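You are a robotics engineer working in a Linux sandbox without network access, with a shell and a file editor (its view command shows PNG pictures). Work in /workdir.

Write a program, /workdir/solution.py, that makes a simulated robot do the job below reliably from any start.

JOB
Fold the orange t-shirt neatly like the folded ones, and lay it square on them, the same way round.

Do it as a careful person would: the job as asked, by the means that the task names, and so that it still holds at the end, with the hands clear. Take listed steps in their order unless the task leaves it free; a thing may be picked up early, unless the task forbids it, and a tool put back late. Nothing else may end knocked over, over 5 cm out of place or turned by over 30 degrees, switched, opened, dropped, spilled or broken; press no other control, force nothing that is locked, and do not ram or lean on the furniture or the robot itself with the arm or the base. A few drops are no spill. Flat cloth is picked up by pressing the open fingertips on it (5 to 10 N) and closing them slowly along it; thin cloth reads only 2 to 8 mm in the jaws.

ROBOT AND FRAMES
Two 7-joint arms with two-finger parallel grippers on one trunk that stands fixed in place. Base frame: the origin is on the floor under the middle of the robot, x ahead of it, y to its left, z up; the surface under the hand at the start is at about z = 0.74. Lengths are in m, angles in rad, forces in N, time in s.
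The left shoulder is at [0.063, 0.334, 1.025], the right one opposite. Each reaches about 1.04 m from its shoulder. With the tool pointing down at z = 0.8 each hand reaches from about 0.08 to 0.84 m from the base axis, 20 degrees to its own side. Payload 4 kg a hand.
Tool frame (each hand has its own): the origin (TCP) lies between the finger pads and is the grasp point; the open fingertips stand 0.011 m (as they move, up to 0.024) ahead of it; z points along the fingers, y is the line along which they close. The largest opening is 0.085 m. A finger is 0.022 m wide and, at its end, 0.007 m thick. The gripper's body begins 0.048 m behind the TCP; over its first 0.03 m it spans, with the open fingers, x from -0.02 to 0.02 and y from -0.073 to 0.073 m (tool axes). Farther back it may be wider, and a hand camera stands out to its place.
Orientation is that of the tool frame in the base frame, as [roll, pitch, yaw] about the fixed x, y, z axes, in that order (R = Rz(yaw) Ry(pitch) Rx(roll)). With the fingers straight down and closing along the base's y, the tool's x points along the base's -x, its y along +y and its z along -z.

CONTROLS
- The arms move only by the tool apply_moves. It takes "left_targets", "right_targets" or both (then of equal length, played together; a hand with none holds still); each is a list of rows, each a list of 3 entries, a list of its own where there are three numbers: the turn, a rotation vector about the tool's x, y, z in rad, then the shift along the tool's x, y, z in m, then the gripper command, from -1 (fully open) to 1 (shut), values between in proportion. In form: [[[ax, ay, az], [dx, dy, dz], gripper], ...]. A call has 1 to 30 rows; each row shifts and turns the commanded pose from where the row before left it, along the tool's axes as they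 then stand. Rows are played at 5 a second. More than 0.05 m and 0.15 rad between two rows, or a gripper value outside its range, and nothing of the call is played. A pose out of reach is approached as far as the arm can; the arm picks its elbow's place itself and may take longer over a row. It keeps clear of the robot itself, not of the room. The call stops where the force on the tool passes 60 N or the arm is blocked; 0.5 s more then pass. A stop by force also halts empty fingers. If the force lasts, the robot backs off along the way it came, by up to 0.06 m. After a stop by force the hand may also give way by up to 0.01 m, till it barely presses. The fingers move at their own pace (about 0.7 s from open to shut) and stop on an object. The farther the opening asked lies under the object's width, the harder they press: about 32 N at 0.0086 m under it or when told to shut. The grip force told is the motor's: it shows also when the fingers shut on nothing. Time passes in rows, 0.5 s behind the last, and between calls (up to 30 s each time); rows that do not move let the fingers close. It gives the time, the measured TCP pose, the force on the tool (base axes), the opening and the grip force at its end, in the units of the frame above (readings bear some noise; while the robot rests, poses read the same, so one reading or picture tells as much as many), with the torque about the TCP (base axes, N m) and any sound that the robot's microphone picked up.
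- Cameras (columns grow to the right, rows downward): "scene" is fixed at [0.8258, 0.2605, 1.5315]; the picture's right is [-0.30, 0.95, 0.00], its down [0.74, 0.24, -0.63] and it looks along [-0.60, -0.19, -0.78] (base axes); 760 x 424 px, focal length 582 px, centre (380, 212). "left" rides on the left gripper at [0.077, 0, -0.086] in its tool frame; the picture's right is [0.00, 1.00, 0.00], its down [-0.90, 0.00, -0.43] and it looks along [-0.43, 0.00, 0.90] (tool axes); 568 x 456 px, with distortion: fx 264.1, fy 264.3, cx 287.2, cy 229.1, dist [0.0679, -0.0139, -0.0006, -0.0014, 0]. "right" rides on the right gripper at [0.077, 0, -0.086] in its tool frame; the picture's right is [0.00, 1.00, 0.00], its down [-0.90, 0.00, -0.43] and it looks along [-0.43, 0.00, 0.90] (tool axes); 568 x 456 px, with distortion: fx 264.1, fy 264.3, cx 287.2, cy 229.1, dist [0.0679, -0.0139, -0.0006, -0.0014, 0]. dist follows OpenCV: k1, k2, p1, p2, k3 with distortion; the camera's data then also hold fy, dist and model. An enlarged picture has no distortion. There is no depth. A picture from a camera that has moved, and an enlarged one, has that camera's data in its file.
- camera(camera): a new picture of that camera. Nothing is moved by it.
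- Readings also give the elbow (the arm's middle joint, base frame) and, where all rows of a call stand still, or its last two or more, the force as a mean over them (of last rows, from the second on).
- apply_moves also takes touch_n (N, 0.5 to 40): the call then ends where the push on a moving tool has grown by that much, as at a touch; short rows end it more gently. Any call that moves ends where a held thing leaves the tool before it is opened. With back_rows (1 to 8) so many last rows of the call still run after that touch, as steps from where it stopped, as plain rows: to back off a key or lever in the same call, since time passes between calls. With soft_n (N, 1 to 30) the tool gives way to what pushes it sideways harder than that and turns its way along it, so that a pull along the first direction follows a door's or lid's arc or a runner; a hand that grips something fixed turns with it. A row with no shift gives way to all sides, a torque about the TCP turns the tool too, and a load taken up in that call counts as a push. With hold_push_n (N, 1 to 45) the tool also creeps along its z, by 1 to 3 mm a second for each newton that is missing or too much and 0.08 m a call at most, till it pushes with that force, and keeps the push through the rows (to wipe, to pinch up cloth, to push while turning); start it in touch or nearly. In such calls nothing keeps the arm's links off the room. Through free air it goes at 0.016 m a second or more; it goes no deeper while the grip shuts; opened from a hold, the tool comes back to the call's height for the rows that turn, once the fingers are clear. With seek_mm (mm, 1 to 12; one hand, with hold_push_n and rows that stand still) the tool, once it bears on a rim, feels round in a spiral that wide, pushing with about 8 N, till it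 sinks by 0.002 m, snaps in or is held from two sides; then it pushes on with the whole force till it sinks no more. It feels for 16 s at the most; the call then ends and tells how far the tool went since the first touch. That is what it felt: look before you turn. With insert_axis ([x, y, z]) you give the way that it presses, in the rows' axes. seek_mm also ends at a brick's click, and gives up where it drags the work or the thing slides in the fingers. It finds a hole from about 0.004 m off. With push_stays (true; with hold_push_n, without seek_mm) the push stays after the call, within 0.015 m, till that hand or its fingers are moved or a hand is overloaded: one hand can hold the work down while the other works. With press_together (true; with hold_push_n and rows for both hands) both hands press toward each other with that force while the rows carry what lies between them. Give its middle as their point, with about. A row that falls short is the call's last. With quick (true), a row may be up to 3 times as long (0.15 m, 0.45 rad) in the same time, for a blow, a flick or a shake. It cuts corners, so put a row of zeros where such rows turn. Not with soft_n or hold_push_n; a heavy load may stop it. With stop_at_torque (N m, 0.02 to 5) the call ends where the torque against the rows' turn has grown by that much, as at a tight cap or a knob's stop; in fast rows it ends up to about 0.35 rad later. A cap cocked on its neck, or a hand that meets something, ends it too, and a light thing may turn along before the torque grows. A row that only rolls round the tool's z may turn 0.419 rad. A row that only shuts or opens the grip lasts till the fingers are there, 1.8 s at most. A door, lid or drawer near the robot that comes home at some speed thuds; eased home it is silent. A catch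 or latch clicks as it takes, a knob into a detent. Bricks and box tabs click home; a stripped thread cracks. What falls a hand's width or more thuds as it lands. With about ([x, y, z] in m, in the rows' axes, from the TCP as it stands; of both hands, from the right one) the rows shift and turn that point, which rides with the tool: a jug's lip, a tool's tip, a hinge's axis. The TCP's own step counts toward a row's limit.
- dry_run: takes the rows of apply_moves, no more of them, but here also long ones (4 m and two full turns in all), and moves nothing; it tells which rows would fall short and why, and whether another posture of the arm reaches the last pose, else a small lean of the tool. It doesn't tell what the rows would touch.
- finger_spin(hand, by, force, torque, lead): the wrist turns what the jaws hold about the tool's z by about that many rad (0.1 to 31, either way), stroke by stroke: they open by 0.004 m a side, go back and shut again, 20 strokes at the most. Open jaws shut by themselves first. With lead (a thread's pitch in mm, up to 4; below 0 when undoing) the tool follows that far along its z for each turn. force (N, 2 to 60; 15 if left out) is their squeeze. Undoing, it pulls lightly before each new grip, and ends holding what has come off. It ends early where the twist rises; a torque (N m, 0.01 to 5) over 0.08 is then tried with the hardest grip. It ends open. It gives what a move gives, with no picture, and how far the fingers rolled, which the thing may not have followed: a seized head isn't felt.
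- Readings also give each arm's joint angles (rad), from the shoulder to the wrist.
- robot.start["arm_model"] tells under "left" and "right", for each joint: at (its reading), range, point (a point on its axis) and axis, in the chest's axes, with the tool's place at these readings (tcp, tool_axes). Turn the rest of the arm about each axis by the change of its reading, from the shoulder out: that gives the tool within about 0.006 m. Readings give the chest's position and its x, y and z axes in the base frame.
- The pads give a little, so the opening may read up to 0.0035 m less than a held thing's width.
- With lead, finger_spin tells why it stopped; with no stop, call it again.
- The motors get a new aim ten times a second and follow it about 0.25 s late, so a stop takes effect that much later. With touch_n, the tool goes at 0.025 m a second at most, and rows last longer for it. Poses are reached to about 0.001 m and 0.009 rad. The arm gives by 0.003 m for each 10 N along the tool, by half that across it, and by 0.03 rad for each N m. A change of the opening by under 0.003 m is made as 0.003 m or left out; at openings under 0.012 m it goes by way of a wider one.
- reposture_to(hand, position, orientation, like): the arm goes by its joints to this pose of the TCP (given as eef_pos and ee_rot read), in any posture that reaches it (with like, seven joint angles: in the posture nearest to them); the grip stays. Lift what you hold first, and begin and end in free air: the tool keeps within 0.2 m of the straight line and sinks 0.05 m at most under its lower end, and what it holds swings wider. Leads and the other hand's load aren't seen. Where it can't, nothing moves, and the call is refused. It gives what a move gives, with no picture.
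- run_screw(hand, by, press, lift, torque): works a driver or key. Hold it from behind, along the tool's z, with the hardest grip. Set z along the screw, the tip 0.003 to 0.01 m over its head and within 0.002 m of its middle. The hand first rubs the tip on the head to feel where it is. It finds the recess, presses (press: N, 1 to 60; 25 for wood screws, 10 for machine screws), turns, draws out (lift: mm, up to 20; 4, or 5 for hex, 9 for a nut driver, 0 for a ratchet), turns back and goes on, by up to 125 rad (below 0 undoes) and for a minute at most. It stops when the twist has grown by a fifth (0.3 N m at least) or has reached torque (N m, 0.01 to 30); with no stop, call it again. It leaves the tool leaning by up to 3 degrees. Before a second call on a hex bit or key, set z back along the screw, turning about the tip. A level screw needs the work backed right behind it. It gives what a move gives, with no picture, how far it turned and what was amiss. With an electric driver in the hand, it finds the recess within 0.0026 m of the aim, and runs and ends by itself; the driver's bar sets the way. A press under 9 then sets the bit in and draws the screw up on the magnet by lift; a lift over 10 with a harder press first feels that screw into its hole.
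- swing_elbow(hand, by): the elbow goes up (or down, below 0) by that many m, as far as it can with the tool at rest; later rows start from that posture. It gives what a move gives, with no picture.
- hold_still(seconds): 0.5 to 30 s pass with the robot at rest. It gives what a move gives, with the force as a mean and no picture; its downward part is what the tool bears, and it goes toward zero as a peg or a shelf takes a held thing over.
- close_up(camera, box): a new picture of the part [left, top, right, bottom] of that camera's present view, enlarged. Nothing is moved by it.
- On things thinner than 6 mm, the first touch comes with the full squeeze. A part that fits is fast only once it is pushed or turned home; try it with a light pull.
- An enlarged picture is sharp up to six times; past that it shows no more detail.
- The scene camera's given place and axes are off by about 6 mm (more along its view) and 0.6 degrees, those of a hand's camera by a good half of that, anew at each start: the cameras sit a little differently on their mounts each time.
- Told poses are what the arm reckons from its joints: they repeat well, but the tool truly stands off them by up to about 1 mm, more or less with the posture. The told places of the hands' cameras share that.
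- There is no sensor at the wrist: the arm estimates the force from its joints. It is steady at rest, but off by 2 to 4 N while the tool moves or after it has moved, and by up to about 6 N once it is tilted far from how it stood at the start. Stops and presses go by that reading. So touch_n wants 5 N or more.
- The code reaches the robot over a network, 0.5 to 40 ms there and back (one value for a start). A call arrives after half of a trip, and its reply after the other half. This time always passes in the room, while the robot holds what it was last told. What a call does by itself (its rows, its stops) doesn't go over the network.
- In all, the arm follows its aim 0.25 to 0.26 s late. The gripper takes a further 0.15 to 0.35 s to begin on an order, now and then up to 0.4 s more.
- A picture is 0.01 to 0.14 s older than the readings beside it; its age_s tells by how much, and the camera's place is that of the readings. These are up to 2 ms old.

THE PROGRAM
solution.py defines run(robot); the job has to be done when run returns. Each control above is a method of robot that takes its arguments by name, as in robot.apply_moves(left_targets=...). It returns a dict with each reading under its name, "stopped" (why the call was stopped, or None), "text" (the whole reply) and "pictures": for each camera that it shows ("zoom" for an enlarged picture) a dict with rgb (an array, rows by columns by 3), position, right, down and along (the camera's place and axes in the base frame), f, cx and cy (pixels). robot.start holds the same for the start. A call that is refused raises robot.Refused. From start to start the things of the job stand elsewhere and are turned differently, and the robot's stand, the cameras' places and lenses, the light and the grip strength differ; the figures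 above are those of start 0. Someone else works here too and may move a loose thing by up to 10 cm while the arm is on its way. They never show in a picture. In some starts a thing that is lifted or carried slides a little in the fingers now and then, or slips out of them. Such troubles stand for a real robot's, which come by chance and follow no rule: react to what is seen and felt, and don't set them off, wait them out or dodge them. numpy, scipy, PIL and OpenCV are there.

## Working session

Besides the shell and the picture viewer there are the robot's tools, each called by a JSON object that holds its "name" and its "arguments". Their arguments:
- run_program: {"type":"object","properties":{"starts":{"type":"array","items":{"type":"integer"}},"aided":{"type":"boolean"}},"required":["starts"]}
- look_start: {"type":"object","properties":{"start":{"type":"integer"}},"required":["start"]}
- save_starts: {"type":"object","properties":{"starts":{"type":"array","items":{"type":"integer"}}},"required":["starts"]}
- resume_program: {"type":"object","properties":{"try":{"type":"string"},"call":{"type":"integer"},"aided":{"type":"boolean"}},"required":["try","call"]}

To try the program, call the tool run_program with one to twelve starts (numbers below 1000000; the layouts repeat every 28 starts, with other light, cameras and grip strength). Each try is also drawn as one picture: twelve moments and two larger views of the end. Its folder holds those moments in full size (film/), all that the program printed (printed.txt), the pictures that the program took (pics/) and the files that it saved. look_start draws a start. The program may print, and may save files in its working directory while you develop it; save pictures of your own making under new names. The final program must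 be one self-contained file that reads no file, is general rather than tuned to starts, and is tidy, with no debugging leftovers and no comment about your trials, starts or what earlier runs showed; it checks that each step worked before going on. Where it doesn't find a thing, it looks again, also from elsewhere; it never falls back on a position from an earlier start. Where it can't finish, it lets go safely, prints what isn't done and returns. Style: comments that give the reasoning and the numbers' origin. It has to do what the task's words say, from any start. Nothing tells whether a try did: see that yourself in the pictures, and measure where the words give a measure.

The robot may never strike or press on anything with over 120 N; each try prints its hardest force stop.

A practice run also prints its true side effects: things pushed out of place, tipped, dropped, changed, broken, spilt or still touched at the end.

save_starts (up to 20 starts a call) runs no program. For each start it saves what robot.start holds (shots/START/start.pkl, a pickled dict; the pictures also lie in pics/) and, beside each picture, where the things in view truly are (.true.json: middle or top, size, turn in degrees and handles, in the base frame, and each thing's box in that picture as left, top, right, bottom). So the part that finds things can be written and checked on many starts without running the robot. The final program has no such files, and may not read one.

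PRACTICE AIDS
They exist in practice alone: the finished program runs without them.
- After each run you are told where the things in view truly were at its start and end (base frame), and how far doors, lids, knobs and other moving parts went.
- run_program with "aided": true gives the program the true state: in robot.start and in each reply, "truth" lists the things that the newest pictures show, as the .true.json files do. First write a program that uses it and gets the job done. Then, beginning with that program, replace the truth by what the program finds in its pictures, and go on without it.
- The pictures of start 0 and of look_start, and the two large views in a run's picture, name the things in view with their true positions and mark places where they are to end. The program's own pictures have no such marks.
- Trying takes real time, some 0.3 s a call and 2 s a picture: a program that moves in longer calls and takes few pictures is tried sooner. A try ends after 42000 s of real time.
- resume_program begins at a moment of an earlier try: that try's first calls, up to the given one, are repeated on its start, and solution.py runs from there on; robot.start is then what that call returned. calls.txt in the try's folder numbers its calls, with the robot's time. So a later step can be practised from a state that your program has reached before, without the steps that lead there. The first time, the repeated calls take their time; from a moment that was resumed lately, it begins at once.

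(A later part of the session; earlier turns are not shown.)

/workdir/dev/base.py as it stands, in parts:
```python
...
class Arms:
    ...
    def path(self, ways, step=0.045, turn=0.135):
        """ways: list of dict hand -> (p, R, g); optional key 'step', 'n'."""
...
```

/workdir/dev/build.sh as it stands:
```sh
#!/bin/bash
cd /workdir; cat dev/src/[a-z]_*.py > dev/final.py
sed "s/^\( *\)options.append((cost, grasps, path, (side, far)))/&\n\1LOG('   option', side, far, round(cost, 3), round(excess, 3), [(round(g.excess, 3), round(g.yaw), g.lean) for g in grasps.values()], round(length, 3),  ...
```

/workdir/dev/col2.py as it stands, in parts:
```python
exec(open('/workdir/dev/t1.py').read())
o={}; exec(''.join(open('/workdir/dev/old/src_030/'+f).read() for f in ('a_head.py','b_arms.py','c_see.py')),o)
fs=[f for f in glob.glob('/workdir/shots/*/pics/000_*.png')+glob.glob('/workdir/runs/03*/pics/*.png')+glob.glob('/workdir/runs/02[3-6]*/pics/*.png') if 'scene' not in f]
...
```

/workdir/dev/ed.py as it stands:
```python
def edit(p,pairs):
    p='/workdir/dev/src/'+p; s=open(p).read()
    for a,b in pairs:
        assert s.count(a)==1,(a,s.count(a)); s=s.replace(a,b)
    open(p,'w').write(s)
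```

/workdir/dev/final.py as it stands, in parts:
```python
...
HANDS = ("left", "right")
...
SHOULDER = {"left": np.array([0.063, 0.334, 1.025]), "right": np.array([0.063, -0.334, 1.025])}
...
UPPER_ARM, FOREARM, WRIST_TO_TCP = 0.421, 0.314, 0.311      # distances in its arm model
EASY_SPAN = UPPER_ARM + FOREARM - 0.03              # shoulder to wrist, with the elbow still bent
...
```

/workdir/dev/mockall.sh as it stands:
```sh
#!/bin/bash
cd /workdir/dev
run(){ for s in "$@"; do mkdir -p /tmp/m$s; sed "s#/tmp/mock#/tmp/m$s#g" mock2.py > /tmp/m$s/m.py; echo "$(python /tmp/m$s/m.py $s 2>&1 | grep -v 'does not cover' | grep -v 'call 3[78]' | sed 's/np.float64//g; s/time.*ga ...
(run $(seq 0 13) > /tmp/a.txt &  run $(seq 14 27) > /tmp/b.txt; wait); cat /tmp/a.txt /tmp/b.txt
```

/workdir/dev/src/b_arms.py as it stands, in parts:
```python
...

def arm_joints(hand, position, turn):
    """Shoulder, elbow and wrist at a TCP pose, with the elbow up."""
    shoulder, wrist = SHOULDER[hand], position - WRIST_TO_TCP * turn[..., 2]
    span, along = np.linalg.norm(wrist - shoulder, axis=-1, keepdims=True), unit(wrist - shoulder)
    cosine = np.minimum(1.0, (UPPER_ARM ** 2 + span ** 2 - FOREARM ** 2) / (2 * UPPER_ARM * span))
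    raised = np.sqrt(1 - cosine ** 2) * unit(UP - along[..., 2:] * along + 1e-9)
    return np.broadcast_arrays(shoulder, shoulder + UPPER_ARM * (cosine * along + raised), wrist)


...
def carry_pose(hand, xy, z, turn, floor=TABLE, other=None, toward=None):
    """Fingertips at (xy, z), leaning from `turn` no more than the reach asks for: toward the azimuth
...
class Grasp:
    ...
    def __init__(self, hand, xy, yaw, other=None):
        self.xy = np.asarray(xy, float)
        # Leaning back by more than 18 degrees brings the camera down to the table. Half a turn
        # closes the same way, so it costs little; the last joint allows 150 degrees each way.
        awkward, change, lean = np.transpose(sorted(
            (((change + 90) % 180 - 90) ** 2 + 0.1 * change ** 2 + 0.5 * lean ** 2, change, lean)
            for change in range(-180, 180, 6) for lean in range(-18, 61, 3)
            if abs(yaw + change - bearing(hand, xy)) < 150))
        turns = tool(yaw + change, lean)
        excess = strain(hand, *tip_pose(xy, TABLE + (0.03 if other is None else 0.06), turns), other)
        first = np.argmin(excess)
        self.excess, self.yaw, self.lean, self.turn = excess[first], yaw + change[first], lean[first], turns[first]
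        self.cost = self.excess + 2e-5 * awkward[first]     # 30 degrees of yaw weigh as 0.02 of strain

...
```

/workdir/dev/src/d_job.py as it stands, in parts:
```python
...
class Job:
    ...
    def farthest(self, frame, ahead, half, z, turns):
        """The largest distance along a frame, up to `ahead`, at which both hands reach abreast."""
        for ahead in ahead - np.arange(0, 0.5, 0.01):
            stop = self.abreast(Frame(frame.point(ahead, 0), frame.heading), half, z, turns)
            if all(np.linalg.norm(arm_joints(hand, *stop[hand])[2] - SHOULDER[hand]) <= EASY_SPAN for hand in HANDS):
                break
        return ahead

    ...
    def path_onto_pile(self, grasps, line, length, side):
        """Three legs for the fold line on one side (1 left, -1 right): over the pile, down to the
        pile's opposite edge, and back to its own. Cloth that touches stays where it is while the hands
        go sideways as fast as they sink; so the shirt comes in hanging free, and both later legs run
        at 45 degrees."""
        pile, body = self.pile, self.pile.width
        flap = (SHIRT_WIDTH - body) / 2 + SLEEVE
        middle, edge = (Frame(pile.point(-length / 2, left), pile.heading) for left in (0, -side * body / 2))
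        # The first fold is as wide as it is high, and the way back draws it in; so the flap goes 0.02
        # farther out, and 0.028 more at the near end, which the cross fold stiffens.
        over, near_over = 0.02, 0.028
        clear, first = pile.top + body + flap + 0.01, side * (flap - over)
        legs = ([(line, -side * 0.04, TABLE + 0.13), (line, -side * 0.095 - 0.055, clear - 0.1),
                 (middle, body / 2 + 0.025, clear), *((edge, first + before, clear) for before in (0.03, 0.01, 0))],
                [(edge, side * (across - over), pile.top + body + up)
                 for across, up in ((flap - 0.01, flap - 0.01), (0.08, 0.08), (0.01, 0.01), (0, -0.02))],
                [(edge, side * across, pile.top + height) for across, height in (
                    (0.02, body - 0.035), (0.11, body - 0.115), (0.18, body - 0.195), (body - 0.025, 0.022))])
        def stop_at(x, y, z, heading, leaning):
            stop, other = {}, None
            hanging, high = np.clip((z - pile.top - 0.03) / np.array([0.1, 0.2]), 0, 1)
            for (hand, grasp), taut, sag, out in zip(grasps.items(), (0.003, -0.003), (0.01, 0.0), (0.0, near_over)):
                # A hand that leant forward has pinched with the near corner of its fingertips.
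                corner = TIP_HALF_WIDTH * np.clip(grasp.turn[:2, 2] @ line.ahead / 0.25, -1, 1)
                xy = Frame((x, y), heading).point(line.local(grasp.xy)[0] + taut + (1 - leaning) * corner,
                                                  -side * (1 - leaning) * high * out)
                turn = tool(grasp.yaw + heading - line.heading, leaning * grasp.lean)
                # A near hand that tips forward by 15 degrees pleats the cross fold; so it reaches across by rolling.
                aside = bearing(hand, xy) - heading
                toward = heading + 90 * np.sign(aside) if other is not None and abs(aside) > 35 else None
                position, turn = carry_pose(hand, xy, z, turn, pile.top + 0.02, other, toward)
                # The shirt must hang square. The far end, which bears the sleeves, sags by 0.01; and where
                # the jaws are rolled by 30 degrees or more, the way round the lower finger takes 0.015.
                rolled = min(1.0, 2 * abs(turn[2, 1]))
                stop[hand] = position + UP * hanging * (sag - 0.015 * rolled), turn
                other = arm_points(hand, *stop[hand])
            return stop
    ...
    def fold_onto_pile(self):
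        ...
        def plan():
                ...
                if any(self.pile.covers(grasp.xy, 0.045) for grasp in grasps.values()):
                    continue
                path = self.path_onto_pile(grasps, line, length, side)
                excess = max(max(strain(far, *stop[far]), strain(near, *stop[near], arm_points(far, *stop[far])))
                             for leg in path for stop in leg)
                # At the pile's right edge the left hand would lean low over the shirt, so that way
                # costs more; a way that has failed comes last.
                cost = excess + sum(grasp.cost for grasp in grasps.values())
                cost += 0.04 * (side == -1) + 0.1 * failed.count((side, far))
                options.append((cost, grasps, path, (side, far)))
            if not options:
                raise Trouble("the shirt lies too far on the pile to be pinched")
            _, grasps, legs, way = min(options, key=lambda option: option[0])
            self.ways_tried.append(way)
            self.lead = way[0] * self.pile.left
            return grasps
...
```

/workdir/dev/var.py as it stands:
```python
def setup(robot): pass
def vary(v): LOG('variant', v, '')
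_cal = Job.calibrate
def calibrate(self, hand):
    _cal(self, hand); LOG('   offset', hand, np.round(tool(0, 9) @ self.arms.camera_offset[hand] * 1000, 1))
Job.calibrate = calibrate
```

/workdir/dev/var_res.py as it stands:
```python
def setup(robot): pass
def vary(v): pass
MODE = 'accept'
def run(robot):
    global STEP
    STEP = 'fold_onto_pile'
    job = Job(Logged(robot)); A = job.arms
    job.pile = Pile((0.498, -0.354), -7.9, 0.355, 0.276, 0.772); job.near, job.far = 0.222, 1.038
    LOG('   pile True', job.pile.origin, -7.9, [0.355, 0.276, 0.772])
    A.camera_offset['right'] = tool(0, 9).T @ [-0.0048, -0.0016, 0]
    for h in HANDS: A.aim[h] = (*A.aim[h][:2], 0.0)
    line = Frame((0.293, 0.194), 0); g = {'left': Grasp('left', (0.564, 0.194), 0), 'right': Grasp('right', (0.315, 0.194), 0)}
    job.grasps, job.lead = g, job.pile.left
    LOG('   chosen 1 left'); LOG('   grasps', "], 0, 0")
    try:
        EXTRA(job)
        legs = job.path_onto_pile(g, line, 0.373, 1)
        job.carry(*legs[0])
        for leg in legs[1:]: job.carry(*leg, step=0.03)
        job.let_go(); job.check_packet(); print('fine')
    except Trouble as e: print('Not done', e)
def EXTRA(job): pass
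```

```bash
cd /workdir; for s in 4046 4058; do grep -A60 '>> fold_onto_pile' runs/039_start$s/log.txt | grep -v '  T \|  J \|camera' | sed 's/np.float64//g' | cut -c1-300 | head -32; done; cat dev/corn.py
```

```text
>> fold_onto_pile
>> take
   option 1 right 0.034 0.034 [((0.0), 1, (0.0)), ((0.0), 1, (0.0))] 0.358 0.6 0.326
   option 1 left 0.052 0.052 [((0.0), 1, (0.0)), ((0.0), 1, (0.0))] 0.358 0.6 0.326
   option -1 right 0.048 0.008 [((0.0), 1, (0.0)), ((0.0), 1, (0.0))] 0.358 0.6 0.325
   option -1 left 0.06 0.02 [((0.0), 1, (3.0)), ((0.0), 1, (0.0))] 0.358 0.6 0.325
#119 [ 2701s] t=201.6 apply10 l [0.516, 0.441, 1.201] w=0.0851 F=[-0.2, 0.6, 1.2] r [0.518, -0.451, 1.203] w=0.0851 F=[-0.2, 0.5, 0.4] 
#120 [ 2709s] t=205.3 apply15 l [0.517, 0.441, 1.201] w=0.0851 F=[0.2, 0.2, 0.3] r [0.536, 0.103, 0.964] w=0.0701 F=[-0.3, 0.2, 0.2] 
#121 [ 2714s] t=207.2 apply3 l [0.517, 0.441, 1.201] w=0.0851 F=[0.2, 0.6, 0.6] r [0.568, 0.13, 0.855] w=0.0701 F=[-1.2, 0.1, -1.0] 
#122 [ 2721s] t=210.4 apply11 l [0.305, 0.126, 0.965] w=0.0704 F=[0.3, 0.6, -0.4] r [0.568, 0.13, 0.855] w=0.0701 F=[0.0, 0.4, 0.1] 
#123 [ 2724s] t=211.5 apply3 l [0.302, 0.127, 0.854] w=0.0704 F=[0.0, 1.1, 0.7] r [0.568, 0.13, 0.855] w=0.0701 F=[-0.1, 0.5, 0.1] 
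>> lies_as_seen
   seen True
#126 [ 2969s] t=216.8 apply16 l [0.303, 0.127, 0.795] w=0.0064 F=[1.0, 0.3, 0.7] r [0.567, 0.13, 0.794] w=0.0067 F=[-1.6, -0.5, -1.4] 
   chosen 1 right
   grasps {'right': ([0.567, 0.13], 1, 0, (0.0)), 'left': ([0.303, 0.127], 1, 0, (0.0))}
>> carry
#127 [ 3271s] t=223.4 apply30 l [0.368, -0.486, 1.215] w=0.0064 F=[2.1, 2.2, -0.7] r [0.624, -0.396, 1.258] w=0.0067 F=[-4.5, -0.6, -1.7] 
#128 [ 3337s] t=224.1 apply1 l [0.372, -0.493, 1.216] w=0.0064 F=[3.3, 2.3, 0.2] r [0.629, -0.403, 1.26] w=0.0067 F=[-5.8, -1.3, -0.1] 
>> carry
#132 [ 3579s] t=227.4 apply11 l [0.429, -0.647, 1.026] w=0.0061 F=[0.3, 1.8, 0.0] r [0.689, -0.558, 1.065] w=0.0067 F=[-4.3, -1.2, -0.3] ['left hand out of reach, approached as far as the arm can: row 11 (row 11: joint 4 at its end (1 is at the shoulder); short by 0.009 m and 0.0 rad)']
>> carry
#136 [ 3878s] t=231.5 apply16 l [0.332, -0.396, 0.818] w=0.0061 F=[1.8, 0.0, 1.7] r [0.592, -0.306, 0.822] w=0.0067 F=[-1.8, -0.4, 1.2] 
#140 [ 3985s] t=234.1 apply6 l [0.321, -0.367, 0.852] w=0.0352 F=[-2.4, 0.7, -0.7] r [0.582, -0.278, 0.855] w=0.0347 F=[-0.3, 0.6, 0.5] 
#141 [ 3993s] t=235.9 apply6 l [0.321, -0.147, 0.932] w=0.0352 F=[-0.9, 0.7, -0.5] r [0.581, -0.278, 0.936] w=0.0347 F=[-1.0, 1.2, 0.2] 
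>> check_packet
#142 [ 4007s] t=239.3 apply14 l [0.517, 0.33, 1.203] w=0.0851 F=[0.6, -1.2, 1.0] r [0.581, -0.279, 0.935] w=0.0347 F=[-0.7, 0.2, 0.8] 
#143 [ 4016s] t=241.8 apply10 l [0.517, 0.33, 1.203] w=0.0851 F=[0.8, -0.6, 0.6] r [0.464, -0.534, 1.202] w=0.0851 F=[-1.3, 0.9, -0.2] 
#145 [ 4022s] t=243.4 apply5 l [0.517, 0.33, 1.203] w=0.0851 F=[1.1, -1.1, 1.0] r [0.463, -0.373, 1.203] w=0.0851 F=[-0.9, -0.1, -1.1] 
>> fold_onto_pile
>> take
   option 1 right 0.024 0.023 [((0.0), 0, (9.0)), ((0.0), 0, (0.0))] 0.361 0.0 0.32
   option 1 left 0.098 0.098 [((0.0), 0, (0.0)), ((0.0), 0, (0.0))] 0.361 0.0 0.32
   option -1 right 0.046 0.006 [((0.0), 0, (0.0)), ((0.0), 0, (0.0))] 0.361 0.0 0.332
   option -1 left 0.128 0.079 [((0.0), -6, (27.0)), ((0.0), 0, (9.0))] 0.361 0.0 0.332
#118 [ 2443s] t=198.7 apply10 l [0.519, 0.402, 1.202] w=0.0851 F=[1.6, 0.6, -2.6] r [0.518, -0.5, 1.203] w=0.0851 F=[0.6, 0.1, 0.0] 
#119 [ 2457s] t=202.7 apply15 l [0.519, 0.402, 1.202] w=0.0851 F=[1.2, 0.9, -3.1] r [0.637, 0.063, 0.963] w=0.0697 F=[0.1, -1.1, 0.2] 
#120 [ 2464s] t=204.5 apply3 l [0.519, 0.402, 1.202] w=0.0851 F=[0.9, 0.6, -3.0] r [0.673, 0.085, 0.857] w=0.0697 F=[0.7, 0.5, -1.0] 
#121 [ 2475s] t=207.3 apply11 l [0.407, 0.086, 0.963] w=0.0699 F=[-0.8, -1.4, -2.4] r [0.673, 0.085, 0.857] w=0.0697 F=[0.5, 0.8, 0.5] 
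#122 [ 2480s] t=208.5 apply3 l [0.406, 0.085, 0.854] w=0.0699 F=[-0.3, 0.1, -2.9] r [0.673, 0.085, 0.857] w=0.0697 F=[0.9, 0.2, 0.2] 
>> lies_as_seen
   seen True
#125 [ 2693s] t=214.0 apply16 l [0.408, 0.086, 0.794] w=0.0064 F=[0.1, -0.5, -2.1] r [0.672, 0.085, 0.796] w=0.0076 F=[0.1, 0.0, -1.0] 
   chosen 1 right
   grasps {'right': ([0.669, 0.086], 0, 9, (0.0)), 'left': ([0.407, 0.086], 0, 0, (0.0))}
>> carry
#126 [ 2946s] t=219.6 apply25 l [0.406, -0.456, 1.222] w=0.0064 F=[1.0, 0.8, -0.5] r [0.674, -0.461, 1.262] w=0.0076 F=[-2.8, -2.4, -2.2] 
>> carry
#130 [ 3093s] t=222.6 apply11 l [0.405, -0.621, 1.016] w=0.0064 F=[1.8, 2.1, 2.1] r [0.682, -0.628, 1.064] w=0.0071 F=[-2.3, -0.7, -2.6] 
>> carry
#134 [ 3413s] t=226.5 apply16 l [0.399, -0.355, 0.82] w=0.006 F=[1.4, -1.6, -0.6] r [0.677, -0.354, 0.82] w=0.0076 F=[-2.0, 0.1, 0.1] 
#138 [ 3609s] t=229.1 apply6 l [0.398, -0.324, 0.853] w=0.0352 F=[-0.1, -1.8, -1.8] r [0.678, -0.325, 0.854] w=0.0357 F=[1.4, 0.6, 0.8] 
#139 [ 3617s] t=230.8 apply6 l [0.397, -0.104, 0.934] w=0.0352 F=[-1.5, 0.3, 0.1] r [0.677, -0.325, 0.934] w=0.0357 F=[0.3, -1.2, 0.6] 
>> check_packet
#140 [ 3629s] t=234.1 apply13 l [0.52, 0.327, 1.206] w=0.0851 F=[-1.5, -0.6, -3.1] r [0.677, -0.325, 0.934] w=0.0357 F=[1.5, -0.1, 0.7] 
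#141 [ 3639s] t=236.8 apply10 l [0.52, 0.326, 1.206] w=0.0851 F=[-0.4, -1.0, -2.0] r [0.502, -0.552, 1.202] w=0.0851 F=[0.9, -1.8, 0.6] 
#143 [ 3647s] t=238.4 apply5 l [0.52, 0.327, 1.206] w=0.0851 F=[-0.9, 0.0, -1.9] r [0.501, -0.391, 1.203] w=0.0851 F=[-0.3, -0.7, 0.8] 
# corn.py RUN...: the packet's true corners in the true pile's frame (mm; the pile's box is +-186 by +-143)
import sys,re,ast
exec(open('/workdir/dev/fin.py').read().split("if __name__")[0])
for run in sys.argv[1:]:
  for d in sorted(glob.glob(f'/workdir/runs/{run}_start*'),key=lambda d:int(d.split('start')[1])):
    s=int(d.split('start')[1]); T=open(d+'/log.txt').read()
    if 'check_packet' not in T: continue
    P=truth_pile(s); fr=Frame(P['centre'][:2],P['yaw']+90)
    t=ast.literal_eval([l for l in T.split('\n') if l.startswith('       T')][-1].strip()[2:])
    c=np.array(fr.local(np.array(t['corners'])[:,:2])).T*1000
    o={(a>0,l>0):f'({a:4.0f},{l:4.0f})' for a,l in c}
    f=lambda p:'(%4.0f,%4.0f)'%tuple(np.array(fr.local(np.array(p[:2])))*1000)
    g=re.findall(r"grasps (.*)",T)[-1]; g=re.findall(r"\], (-?\d+), (\d+)",g)
    print(run,str(s).rjust(4),re.findall('chosen (.*)',T)[-1].rjust(8),'FL',o.get((True,True)),'FR',o.get((True,False)),'NL',o.get((False,True)),'NR',o.get((False,False)),'neck',f(t['neck']),'mid',f(t['centre']),'top',t['top_z'],g,'mine',f(pile_from_log(d).origin))
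```

```bash
cd /workdir; for d in runs/03[0-9]_start*; do s=${d##*start}; l=$((s%28)); if [ $l = 11 -o $l = 14 -o $l = 19 -o $l = 18 -o $l = 15 ] && [ -f $d/log.txt ]; then echo "$d L$l $(grep -E 'option|chosen' $d/log.txt | sed 's/np.float64//g; s/\].*//; s/(0.0), //g; s/\.0)/)/g; s/[][(),]//g' | cut -c10-70 | tr '\n' '|')"; fi; done; python dev/corn.py 036 037 039 2>&1 | cut -c1-200
```

```text
runs/030_start11 L11  1 right 0.132 0.003 0.029 53 60 0.0 -1 0| 1 left 0.062 0.001 0.0 -1 0 0.0 35 57| -1 right 0.042 0.003 0.0 5 27 0.0 -1 12| -1 left 0.038 0.004 0.0 -1 0 0.0 5 18| -1 left|
runs/030_start15 L15  1 right 0.198 0.011 0.086 54 60 0.0 0 0| 1 left 0.091 0.004 0.0 0 0 0.0 48 60| -1 right 0.051 0.003 0.0 12 36 0.0 0 12| -1 left 0.038 0.005 0.0 0 0 0.0 12 3| -1 left|
runs/030_start19 L19  1 right 0.081 0.006 0.0 42 60 0.0 0 0| 1 left 0.125 0.003 0.0 0 0 0.0 66 51| -1 right 0.033 0.002 0.0 0 12 0.0 0 0| -1 left 0.035 0.005 0.0 0 0 0.0 0 0| -1 right|
runs/031_start11 L11  1 right 0.123 0.003 0.02 54 60 0 0| 1 left 0.066 0.005 0 0 36 57| -1 right 0.039 0.002 6 24 0 9| -1 left 0.034 0.003 0 0 0 9| -1 left|
runs/031_start14 L14  1 right 0.022 0.022 0 0 0 0| 1 left 0.05 0.05 0 0 0 0| -1 right 0.037 0.007 0 0 0 0| -1 left 0.052 0.022 0 0 0 0| 1 right|
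runs/031_start18 L18  1 right 0.006 0.006 0 0 0 0| 1 left 0.081 0.081 0 0 0 0| -1 right 0.036 0.006 0 0 0 0| -1 left 0.088 0.056 0 12 0 0| 1 right|
runs/037_start14 L14 
runs/037_start19 L19 
runs/037_start2027 L11 
runs/039_start4046 L14  1 right 0.034 0.034 1 0 1 0| 1 left 0.052 0.052 1 0 1 0| -1 right 0.048 0.008 1 0 1 0| -1 left 0.06 0.02 1 3 1 0| 1 right|
runs/039_start4047 L15  1 right 0.214 0.019 0.094 54 60 0 0| 1 left 0.092 0.006 0 0 48 60| -1 right 0.072 0.002 12 39 18 21| -1 left 0.044 0.004 0 0 0 3| 1 right 0.212 0.018 0.093 54 60 0 0| 1 left 0.092 0.006 0 0 48 60| -1 right 0.072 0.002 12 39 18 21| -1 left 0.144 0.004 0 0 0 3| -1 right|
runs/039_start4051 L19 
Traceback (most recent call last):
  File "/workdir/dev/corn.py", line 6, in <module>
    s=int(d.split('start')[1]); T=open(d+'/log.txt').read()
                                  ~~~~^^^^^^^^^^^^^^
FileNotFoundError: [Errno 2] No such file or directory: '/workdir/runs/036_start2016/log.txt'
```

```bash
cd /workdir; cat dev/meas.py; python dev/corn.py 039 2>&1 | cut -c1-200; cat dev/fin2.py; python dev/fin2.py 039
```

```text
# meas.py RUN [starts]: packet outline against the pile's (same calibrated camera), in mm, in the true pile's frame
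import sys,re
exec(open('/workdir/dev/fin.py').read().split("if __name__")[0])
def axes(p): return np.array([p['right'],p['down'],p['along']]).T
def calibrated(ps):
    eye=np.mean([p['position'] for p in ps[1:3]],0); spins=rotation(UP,[-60,60])
    shift=np.linalg.solve((spins[1]-spins[0])[:2,:2],shift_between(ps[1:3],eye[:2]))
    off=axes(ps[1]).T@(-spins[0]@[*shift,0])
    return [{**p,'position':np.array(p['position'])+axes(p)@off} for p in ps]
def prof(ps,pile,z):
    v=TopView(ps,z); m=max(v.patches(),key=lambda m:(m&polygon_mask(pile.corners())).sum())
    a=np.arange(-0.15,0.131,0.01); l=np.arange(-0.11,0.111,0.01)
    L=v.edge(m,pile.point(a,0),pile.left); R=v.edge(m,pile.point(a,0),-pile.left); B=v.edge(m,pile.point(0,l),-pile.ahead)
    c=pile.local(find_collar(m,pile.heading)[1]); return L*1e3,R*1e3,B*1e3,np.array(c)*1e3,m
out=[]
if __name__=='__main__':
  for d in sorted(glob.glob(f'/workdir/runs/{sys.argv[1]}_start*'),key=lambda d:int(d.split('start')[1])):
    s=int(d.split('start')[1])
    if len(sys.argv)>2 and str(s) not in sys.argv[2:]: continue
    P=truth_pile(s); pile=Pile(P['centre'][:2],P['yaw']+90,0.372,0.286,0.779)
    ps=calibrated([load(f) for f in sorted(glob.glob(d+'/pics/*right.png'))])
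    L0,R0,B0,c0,m0=prof(ps[6:8],pile,0.777); L,R,B,c,m=prof(ps[-2:],pile,0.792)
    f=lambda x:'%4.0f[%4.0f %4.0f]'%(np.nanmedian(x),np.nanmin(x),np.nanmax(x))
    dist=ndimage.distance_transform_edt(~m0)*CELL*1e3
    print(s,'pile L %.0f R %.0f B %.0f F %.0f'%(np.nanmedian(L0),np.nanmedian(R0),np.nanmedian(B0),c0[0]),'| out L',f(L-L0),'R',f(R-R0),'B',f(B-B0),'collar %4.0f %4.0f'%tuple(c-c0),'| w %.0f l %.0f'%(np.nanmedian(L+R)-np.nanmedian(L0+R0),np.nanmedian(B)+c[0]-np.nanmedian(B0)-c0[0]),'max out %.0f'%dist[m].max())
    im,px=fine(ps[-2:],pile,0.792); im=np.clip(im*(200/np.percentile(im[...,0],80)),0,255).astype(np.uint8)
    cv2.polylines(im,[px(places(contour_of(m0)))],True,(0,255,255),1); out.append(label(im,f'{s} ({s%28})'))
  save('p.jpg',tile(out,4))
039 4032   1 left FL ( 141, 146) FR ( 160,-131) NL (-177, 149) NR (-193,-101) neck ( 170,  -5) mid ( -19,   2) top 0.819 [('0', '0'), ('0', '0')] mine (  -3,   4)
039 4033   1 left FL ( 139, 143) FR ( 152,-133) NL (-183, 127) NR (-175,-123) neck ( 167,   4) mid ( -15,  -4) top 0.818 [('0', '0'), ('0', '0')] mine (  -2,   1)
039 4035   1 left FL ( 142, 145) FR ( 159,-144) NL (-176, 138) NR (-176,-123) neck ( 169,   7) mid ( -15,  -0) top 0.825 [('-1', '0'), ('-1', '0')] mine (  -4,   1)
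039 4037   1 left FL ( 146, 149) FR ( 159,-136) NL (-177, 137) NR (-152,-113) neck ( 166,   9) mid ( -13,   0) top 0.833 [('-1', '0'), ('-1', '0')] mine (  -3,   1)
039 4040   1 left FL ( 143, 149) FR ( 168,-133) NL (-184, 135) NR (-172,-125) neck ( 173,   9) mid ( -10,   4) top 0.819 [('-1', '0'), ('-1', '0')] mine (  -2,   2)
039 4046  1 right FL ( 146, 145) FR ( 143,-142) NL (-180, 127) NR (-164,-140) neck ( 162,   2) mid ( -18,  -5) top 0.823 [('1', '0'), ('1', '0')] mine (  -2,   2)
039 4047 -1 right FL ( 164, 161) FR ( 132,-146) NL (-170, 123) NR (-181,-141) neck ( 171,   2) mid ( -13,   4) top 0.825 [('12', '39'), ('18', '21')] mine (  -1,   6)
039 4049   1 left FL ( 144, 146) FR ( 156,-132) NL (-179, 132) NR (-178,-101) neck ( 166,   9) mid ( -16,  -0) top 0.831 [('0', '0'), ('0', '0')] mine (  -3,   2)
039 4053  1 right FL ( 129, 155) FR ( 158,-141) NL (-186, 124) NR (-180,-109) neck ( 163,   6) mid ( -15,  -5) top 0.825 [('1', '0'), ('1', '0')] mine (  -1,  -1)
039 4055   1 left FL ( 149, 176) FR ( 178,-136) NL (-186, 142) NR (-161,-112) neck ( 154,  33) mid (  -7,  11) top 0.821 [('0', '0'), ('0', '0')] mine (  -2,   2)
039 4058  1 right FL ( 131, 151) FR ( 155,-136) NL (-184, 123) NR (-156,-138) neck ( 164,   1) mid ( -13,  -7) top 0.827 [('0', '9'), ('0', '0')] mine (  -4,  -2)
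# fin2.py RUN [starts]: the packet from above (two last right pictures), with the true pile box (no log needed)
import sys,re
exec(open('/workdir/dev/fin.py').read().split("if __name__")[0])
out=[]
for d in sorted(glob.glob(f'/workdir/runs/{sys.argv[1]}_start*'),key=lambda d:int(d.split('start')[1])):
    s=int(d.split('start')[1])
    if len(sys.argv)>2 and str(s) not in sys.argv[2:]: continue
    P=truth_pile(s); pile=Pile(P['centre'][:2],P['yaw']+90,0.372,0.286,0.779)
    r=[load(f) for f in sorted(glob.glob(d+'/pics/*right.png'))[-2:]]
    im,px=fine(r,pile,0.795)
    im=np.clip(im*(200/np.percentile(im[...,0],80)),0,255).astype(np.uint8)
    cv2.polylines(im,[px(pile.corners())],True,(0,255,255),1)
    out.append(label(im,f'{s} ({s%28})'))
save('p.jpg',tile(out,4))
```

View /workdir/v/p.jpg

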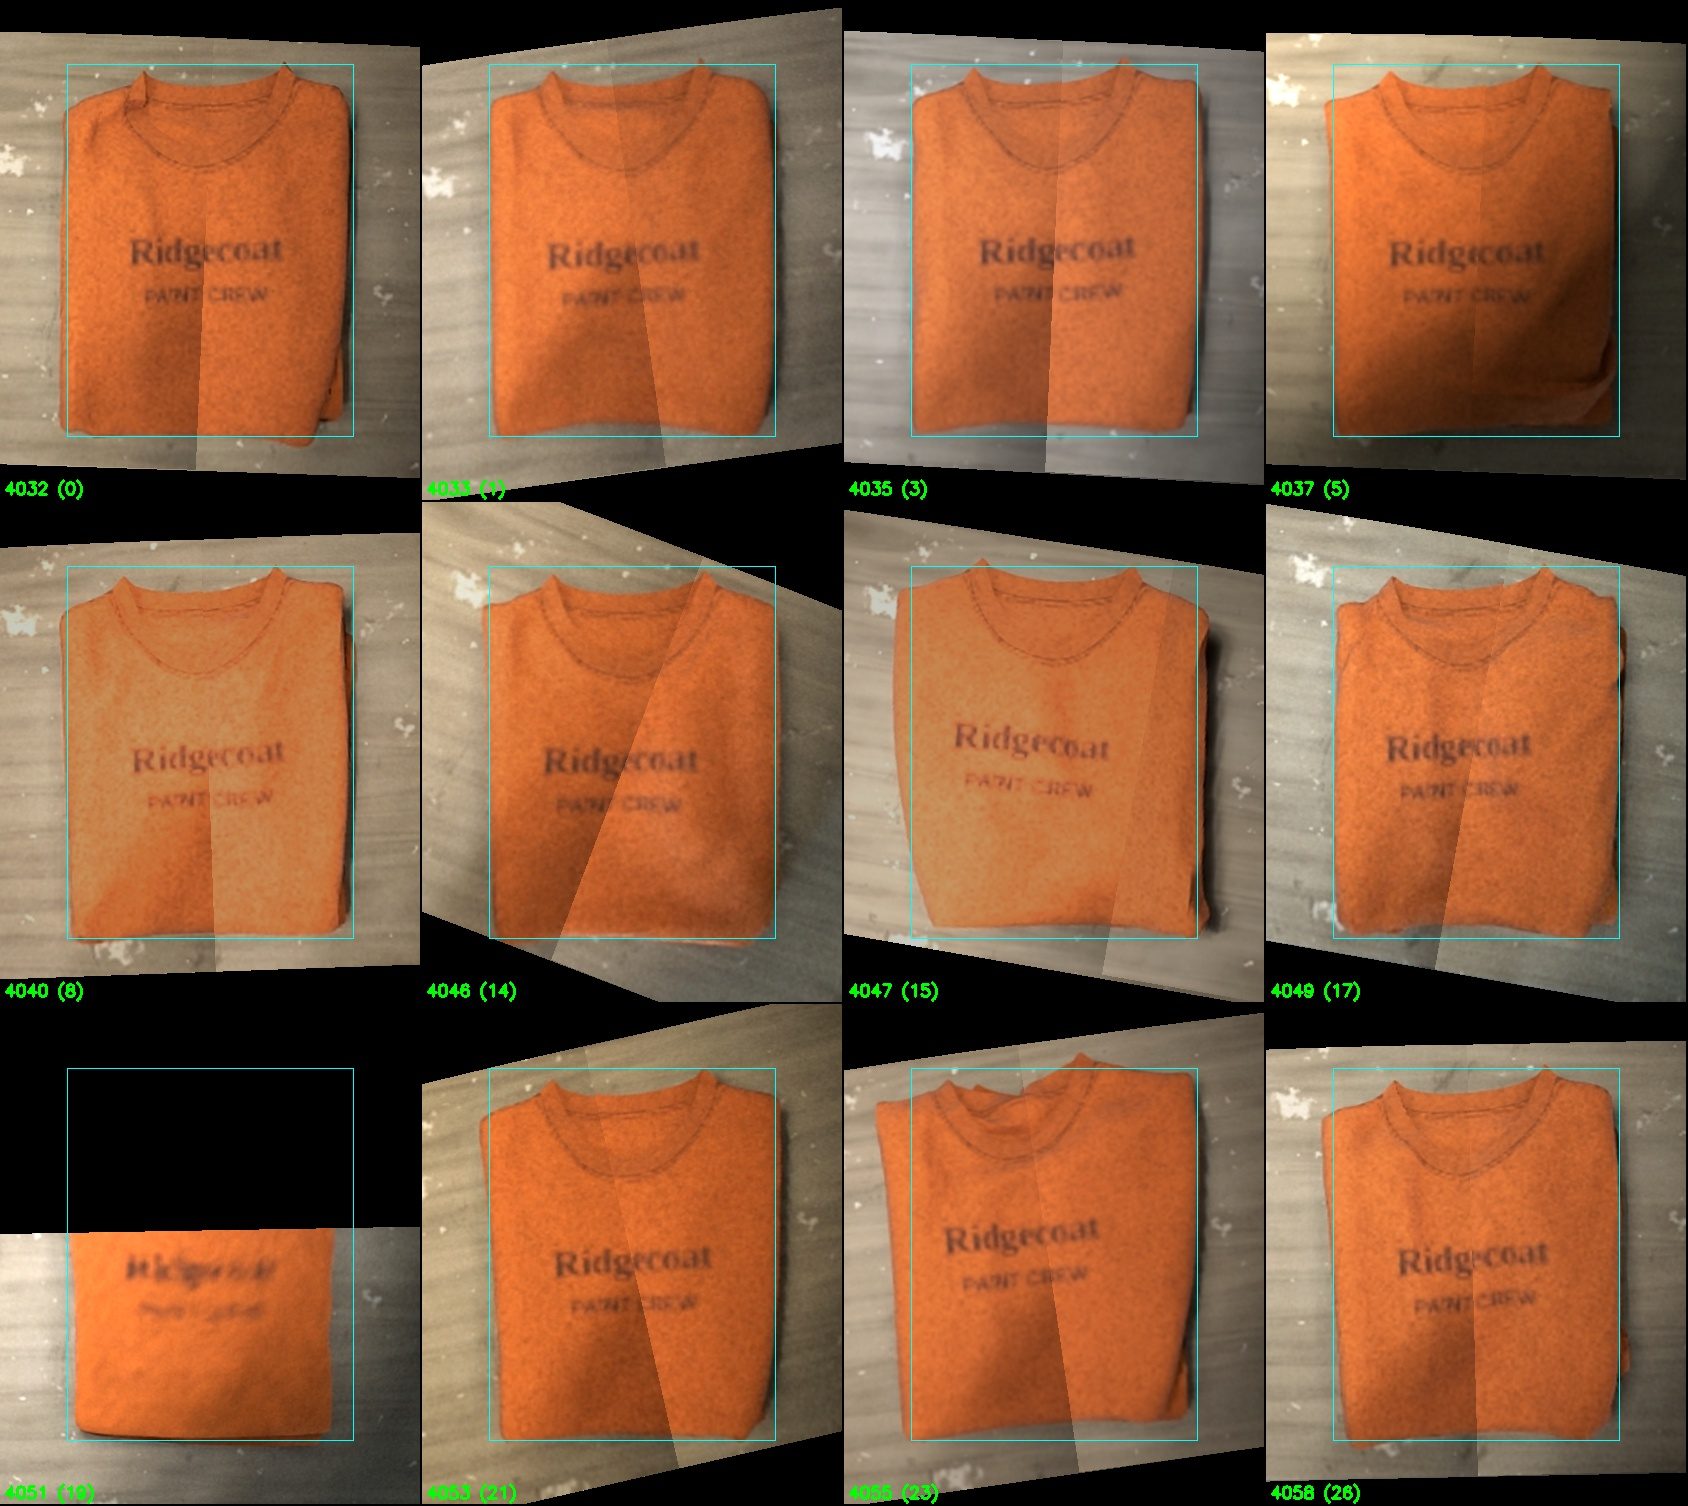

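```bash
cd /workdir; bash dev/build.sh dev/var_res.py; grep -n "near_over =" solution.py
```

```text
956:        over, near_over = 0.02, 0.028
```

{"name": "resume_program", "arguments": {"try": "runs/039_start4055", "call": 126, "aided": true}}

```text
start 4055: the program ran to its end; ended at 254 s after 20 calls; force stops 0; side effects: none; picture: runs/041_start4055/film.png
truly, at the start (base frame, m): orange t-shirt middle [0.508, 0.094, 0.764], its own corners (two of the hem, then the upper outer ends) [[0.355, 0.187, 0.742], [0.294, 0.095, 0.755], [0.562, -0.096, 0.741], [0.438, 0.181, 0.775]], the middle of its top edge [0.663, 0.093, 0.742], 27% lying open; folded orange t-shirt middle [0.5, -0.356, 0.769], turned -98.0 degrees; folded orange t-shirt middle [0.504, -0.368, 0.749], turned -100.0 degrees
truly, at the end (base frame, m): orange t-shirt middle [0.479, -0.354, 0.791], its own corners (two of the hem, then the upper outer ends) [[0.607, -0.315, 0.784], [0.576, -0.405, 0.79], [0.546, -0.37, 0.78], [0.528, -0.407, 0.801]], the middle of its top edge [0.671, -0.372, 0.781], 31% lying open; folded orange t-shirt middle [0.5, -0.356, 0.769], turned -98.0 degrees
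fine
```

```bash
cd /workdir; python dev/corn.py 040 041; python dev/fin2.py 041; ls runs | tail -5
```

```text
040 4055   1 left FL ( 149, 156) FR ( 157,-145) NL (-189, 135) NR (-186,-113) neck ( 170,  11) mid ( -22,  -0) top 0.82 [('0', '0')] mine (  -2,   2)
041 4055   1 left FL ( 151, 154) FR ( 157,-142) NL (-187, 135) NR (-186,-124) neck ( 172,   8) mid ( -21,  -1) top 0.821 [('0', '0')] mine (  -2,   2)
039_start4053
039_start4055
039_start4058
040_start4055
041_start4055
```

View /workdir/v/p.jpg

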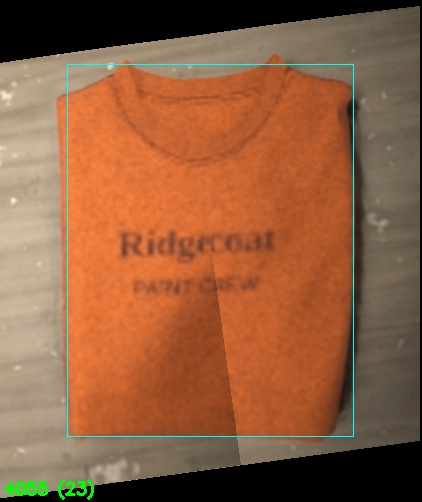

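```bash
cd /workdir; cat > /tmp/e.py <<'E'
import sys; sys.path.insert(0,'dev')
from ed import edit
edit('b_arms.py',[
('''self.excess + 2e-5 * awkward[first]     # 30 degrees of yaw weigh as 0.02 of strain''','''self.excess + 2.5e-5 * awkward[first]   # 30 degrees of yaw weigh as 0.025 of strain'''),
])
edit('d_job.py',[
('cost += 0.04 * (side == -1)','cost += 0.055 * (side == -1)'),
('''and 0.028 more at the near end''','''and 0.03 more at the near end'''),
('0.02, 0.028\n','0.02, 0.03\n'),
])
E
python /tmp/e.py && bash dev/build.sh && awk 'length>120' dev/final.py; cd dev && ./mockall.sh | sed 's/  SHORT call .. phase 1[^]]*][^]]*]//g' | cut -c1-250; cp -r src old/src_042
```

```text
start 0  ((0.11), 123) cpu 20   1 right 0.016 0.006 6 27 0 6| 1 left 0.005 0.005 0 0 0 0| -1 right 0.062 0.007 0 0 0 0| -1 left 0.057 0.002 0 0 0 0| 1 left| END 
 start 1  ((0.133), 125) cpu 20   1 right 0.009 0.005 0 18 0 0| 1 left 0.0 0.0 0 0 0 0| -1 right 0.061 0.006 0 0 0 0| -1 left 0.056 0.001 0 0 0 0| 1 left| END 
start 2  ((0.119), 124) cpu 17   1 right 0.023 0.007 6 33 0 12| 1 left 0.008 0.008 0 0 0 0| -1 right 0.06 0.005 0 0 0 0| -1 left 0.055 0.0 0 6 0 0| 1 left| END 
start 3  ((0.107), 123) cpu 17   1 right 0.014 0.006 6 24 0 3| 1 left 0.001 0.001 0 0 0 0| -1 right 0.062 0.007 0 0 0 0| -1 left 0.057 0.002 0 0 0 0| 1 left| END 
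 start 4  ((0.134), 129) cpu 18   1 right 0.011 0.008 0 15 0 0| 1 left 0.0 0.0 0 0 0 0| -1 right 0.061 0.006 0 0 0 0| -1 left 0.055 0.0 0 0 0 0| 1 left| END 
 start 5  ((0.132), 128) cpu 18   1 right 0.01 0.005 0 21 0 3| 1 left 0.0 0.0 0 0 0 0| -1 right 0.061 0.006 0 0 0 0| -1 left 0.055 0.0 0 0 0 0| 1 left| END 
start 6  ((0.117), 127) cpu 21   1 right 0.146 0.005 6 36 -132 42| 1 left 0.004 0.004 0 0 0 0| -1 right 0.06 0.005 0 0 0 0| -1 left 0.059 0.004 0 0 0 0| 1 left| END 
start 7  ((0.121), 125) cpu 20   1 right 0.013 0.005 6 24 0 6| 1 left 0.003 0.003 0 0 0 0| -1 right 0.058 0.003 0 0 0 0| -1 left 0.057 0.0 0 12 0 0| 1 left| END 
start 8  ((0.119), 123) cpu 16   1 right 0.032 0.006 12 39 0 15| 1 left 0.002 0.002 0 0 0 0| -1 right 0.061 0.006 0 0 0 0| -1 left 0.056 0.001 0 0 0 0| 1 left| END 
start 9  ((0.113), 124) cpu 16   1 right 0.017 0.006 6 27 0 6| 1 left 0.0 0.0 0 0 0 0| -1 right 0.063 0.008 0 0 0 0| -1 left 0.058 0.003 0 0 0 0| 1 left| END 
start 10  ((0.129), 141) cpu 17   1 right 0.01 0.005 6 18 0 0| 1 left 0.053 0.053 0 0 0 0| -1 right 0.059 0.004 0 0 0 0| -1 left 0.099 0.041 0 15 0 0| 1 right| END 
start 11  ((0.134), 134) cpu 17   1 right 0.163 0.003 0.052 48 60 0 0| 1 left 0.084 0.004 0 0 36 60| -1 right 0.075 0.002 6 33 0 15| -1 left 0.069 0.004 0 0 12 21| -1 left| END 
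 start 12  ((0.14), 135) cpu 14   1 right 0.007 0.007 0 6 0 0| 1 left 0.016 0.016 0 0 0 0| -1 right 0.063 0.008 0 0 0 0| -1 left 0.058 0.003 0 0 0 0| 1 right| END 
start 13  ((0.129), 124) cpu 16   1 right 0.018 0.004 6 30 0 9| 1 left 0.029 0.029 0 0 0 0| -1 right 0.058 0.003 0 0 0 0| -1 left 0.073 0.017 0 9 0 0| 1 right| END 
   SHORT call 135 phase 3 left 0.022 10 [ 0.44  -0.667  1.015] [ 1.21  1.56  0.25  0.03 -0.12 -0.03 -1.7 ] start 14  ((0.132), 131) cpu 20   1 right 0.055 0.054 0 9 0 0| 1 left 0.057 0.057 0 0 0 0| -1 right 0.061 0.006 0 0 0 0| -1 left 0.083 0.027 0 
start 15  ((0.103), 83) cpu 19   1 right 0.241 0.02 0.096 54 60 0 0| 1 left 0.124 0.003 0 0 54 57| -1 right 0.084 0.004 12 39 0 15| -1 left 0.084 0.002 0 0 24 30| -1 left| END 
 start 16  ((0.133), 142) cpu 17   1 right 0.007 0.006 0 9 0 0| 1 left 0.042 0.042 0 0 0 0| -1 right 0.06 0.005 0 0 0 0| -1 left 0.076 0.019 0 12 0 0| 1 right| END 
  start 17  ((0.134), 128) cpu 17   1 right 0.01 0.006 6 15 0 0| 1 left 0.004 0.004 0 0 0 0| -1 right 0.065 0.01 0 0 0 0| -1 left 0.055 0.0 0 0 0 0| 1 left| END 
 start 18  ((0.137), 129) cpu 18   1 right 0.032 0.032 0 3 0 0| 1 left 0.086 0.086 0 0 0 0| -1 right 0.059 0.004 0 0 0 0| -1 left 0.121 0.063 0 15 0 0| 1 right| END 
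 start 19  ((0.144), 132) cpu 18   1 right 0.128 0.002 54 60 0 0| 1 left 0.151 0.002 0 0 66 48| -1 right 0.06 0.001 6 15 0 0| -1 left 0.06 0.005 0 0 0 0| -1 left| END 
start 20  ((0.135), 134) cpu 20   1 right 0.009 0.009 0 0 0 0| 1 left 0.058 0.058 0 0 0 0| -1 right 0.062 0.007 0 0 0 0| -1 left 0.094 0.037 0 12 0 0| 1 right| END 
start 21  ((0.143), 129) cpu 19   1 right 0.005 0.005 0 0 0 0| 1 left 0.053 0.053 0 0 0 0| -1 right 0.06 0.005 0 0 0 0| -1 left 0.09 0.035 0 3 0 0| 1 right| END 
start 22  ((0.134), 142) cpu 16   1 right 0.006 0.006 0 0 0 0| 1 left 0.032 0.032 0 0 0 0| -1 right 0.06 0.005 0 0 0 0| -1 left 0.061 0.006 0 3 0 0| 1 right| END 
 start 23  ((0.133), 129) cpu 18   1 right 0.012 0.007 0 21 0 3| 1 left 0.0 0.0 0 0 0 0| -1 right 0.061 0.006 0 0 0 0| -1 left 0.056 0.001 0 0 0 0| 1 left| END 
 start 24  ((0.131), 126) cpu 16   1 right 0.012 0.007 6 18 0 0| 1 left 0.0 0.0 0 0 0 0| -1 right 0.062 0.007 0 0 0 0| -1 left 0.056 0.001 0 0 0 0| 1 left| END 
 start 25  ((0.118), 123) cpu 17   1 right 0.066 0.006 6 39 -36 18| 1 left 0.005 0.005 0 0 0 0| -1 right 0.059 0.004 0 0 0 0| -1 left 0.056 0.001 0 3 0 0| 1 left| END 
start 26  ((0.134), 129) cpu 18   1 right 0.036 0.034 0 12 0 0| 1 left 0.102 0.102 0 0 0 0| -1 right 0.06 0.005 0 0 0 0| -1 left 0.148 0.083 0 27 0 9| 1 right| END 
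start 27  ((0.116), 124) cpu 14   1 right 0.156 0.016 6 36 -132 42| 1 left 0.005 0.005 0 0 0 0| -1 right 0.062 0.007 0 0 0 0| -1 left 0.055 0.0 0 0 0 0| 1 left| END 
```

```bash
cd /workdir; cat > /tmp/e.py <<'E'
import sys; sys.path.insert(0,'dev')
from ed import edit
edit('b_arms.py',[
('''def arm_joints(hand, position, turn):
''','''def overreach(hand, position, turn):
    """How much farther than is easy the wrist is from the shoulder; 0.03 with the arm straight."""
    return np.linalg.norm(position - WRIST_TO_TCP * turn[..., 2] - SHOULDER[hand], axis=-1) - EASY_SPAN


def arm_joints(hand, position, turn):
'''),
])
edit('d_job.py',[
('''            if all(np.linalg.norm(arm_joints(hand, *stop[hand])[2] - SHOULDER[hand]) <= EASY_SPAN for hand in HANDS):
''','''            if all(overreach(hand, *stop[hand]) <= 0 for hand in HANDS):
'''),
('''        # farther out, and 0.03 more at the near end, which the cross fold stiffens.
''','''        # farther out. The near end, which the cross fold stiffens, goes 0.03 more if the arm has that to spare.
'''),
('''                position, turn = carry_pose(hand, xy, z, turn, pile.top + 0.02, other, toward)
''','''                position, turn = carry_pose(hand, xy, z, turn, pile.top + 0.02, other, toward)
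                position[:2] += side * pile.left * np.clip(overreach(hand, position, turn) - 0.02, 0, high * out)
'''),
])
E
python /tmp/e.py && bash dev/build.sh && awk 'length>120' dev/final.py; cd dev && ./mockall.sh | sed 's/  SHORT call .. phase 1[^]]*][^]]*]//g' | cut -c1-250 | grep -E 'SHORT|start (1[0-9]|26)'; rm -r old/src_042; cp -r src old/src_042
```

```text
start 10  ((0.129), 141) cpu 16   1 right 0.01 0.005 6 18 0 0| 1 left 0.053 0.053 0 0 0 0| -1 right 0.059 0.004 0 0 0 0| -1 left 0.099 0.041 0 15 0 0| 1 right| END 
start 11  ((0.134), 134) cpu 15   1 right 0.163 0.003 0.052 48 60 0 0| 1 left 0.084 0.004 0 0 36 60| -1 right 0.075 0.002 6 33 0 15| -1 left 0.069 0.004 0 0 12 21| -1 left| END 
 start 12  ((0.14), 135) cpu 16   1 right 0.007 0.007 0 6 0 0| 1 left 0.016 0.016 0 0 0 0| -1 right 0.063 0.008 0 0 0 0| -1 left 0.058 0.003 0 0 0 0| 1 right| END 
start 13  ((0.129), 124) cpu 18   1 right 0.018 0.004 6 30 0 9| 1 left 0.029 0.029 0 0 0 0| -1 right 0.058 0.003 0 0 0 0| -1 left 0.073 0.017 0 9 0 0| 1 right| END 
 start 14  ((0.132), 131) cpu 16   1 right 0.025 0.024 0 9 0 0| 1 left 0.057 0.057 0 0 0 0| -1 right 0.061 0.006 0 0 0 0| -1 left 0.083 0.027 0 9 0 0| 1 right| END 
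start 15  ((0.103), 83) cpu 14   1 right 0.241 0.02 0.096 54 60 0 0| 1 left 0.124 0.003 0 0 54 57| -1 right 0.084 0.004 12 39 0 15| -1 left 0.084 0.002 0 0 24 30| -1 left| END 
 start 16  ((0.133), 142) cpu 14   1 right 0.007 0.006 0 9 0 0| 1 left 0.042 0.042 0 0 0 0| -1 right 0.06 0.005 0 0 0 0| -1 left 0.076 0.019 0 12 0 0| 1 right| END 
  start 17  ((0.134), 128) cpu 19   1 right 0.01 0.006 6 15 0 0| 1 left 0.004 0.004 0 0 0 0| -1 right 0.065 0.01 0 0 0 0| -1 left 0.055 0.0 0 0 0 0| 1 left| END 
 start 18  ((0.137), 129) cpu 16   1 right 0.021 0.021 0 3 0 0| 1 left 0.086 0.086 0 0 0 0| -1 right 0.059 0.004 0 0 0 0| -1 left 0.121 0.063 0 15 0 0| 1 right| END 
 start 19  ((0.144), 132) cpu 17   1 right 0.128 0.002 54 60 0 0| 1 left 0.151 0.002 0 0 66 48| -1 right 0.06 0.001 6 15 0 0| -1 left 0.06 0.005 0 0 0 0| -1 left| END 
start 26  ((0.134), 129) cpu 16   1 right 0.024 0.022 0 12 0 0| 1 left 0.102 0.102 0 0 0 0| -1 right 0.06 0.005 0 0 0 0| -1 left 0.148 0.083 0 27 0 9| 1 right| END 
```

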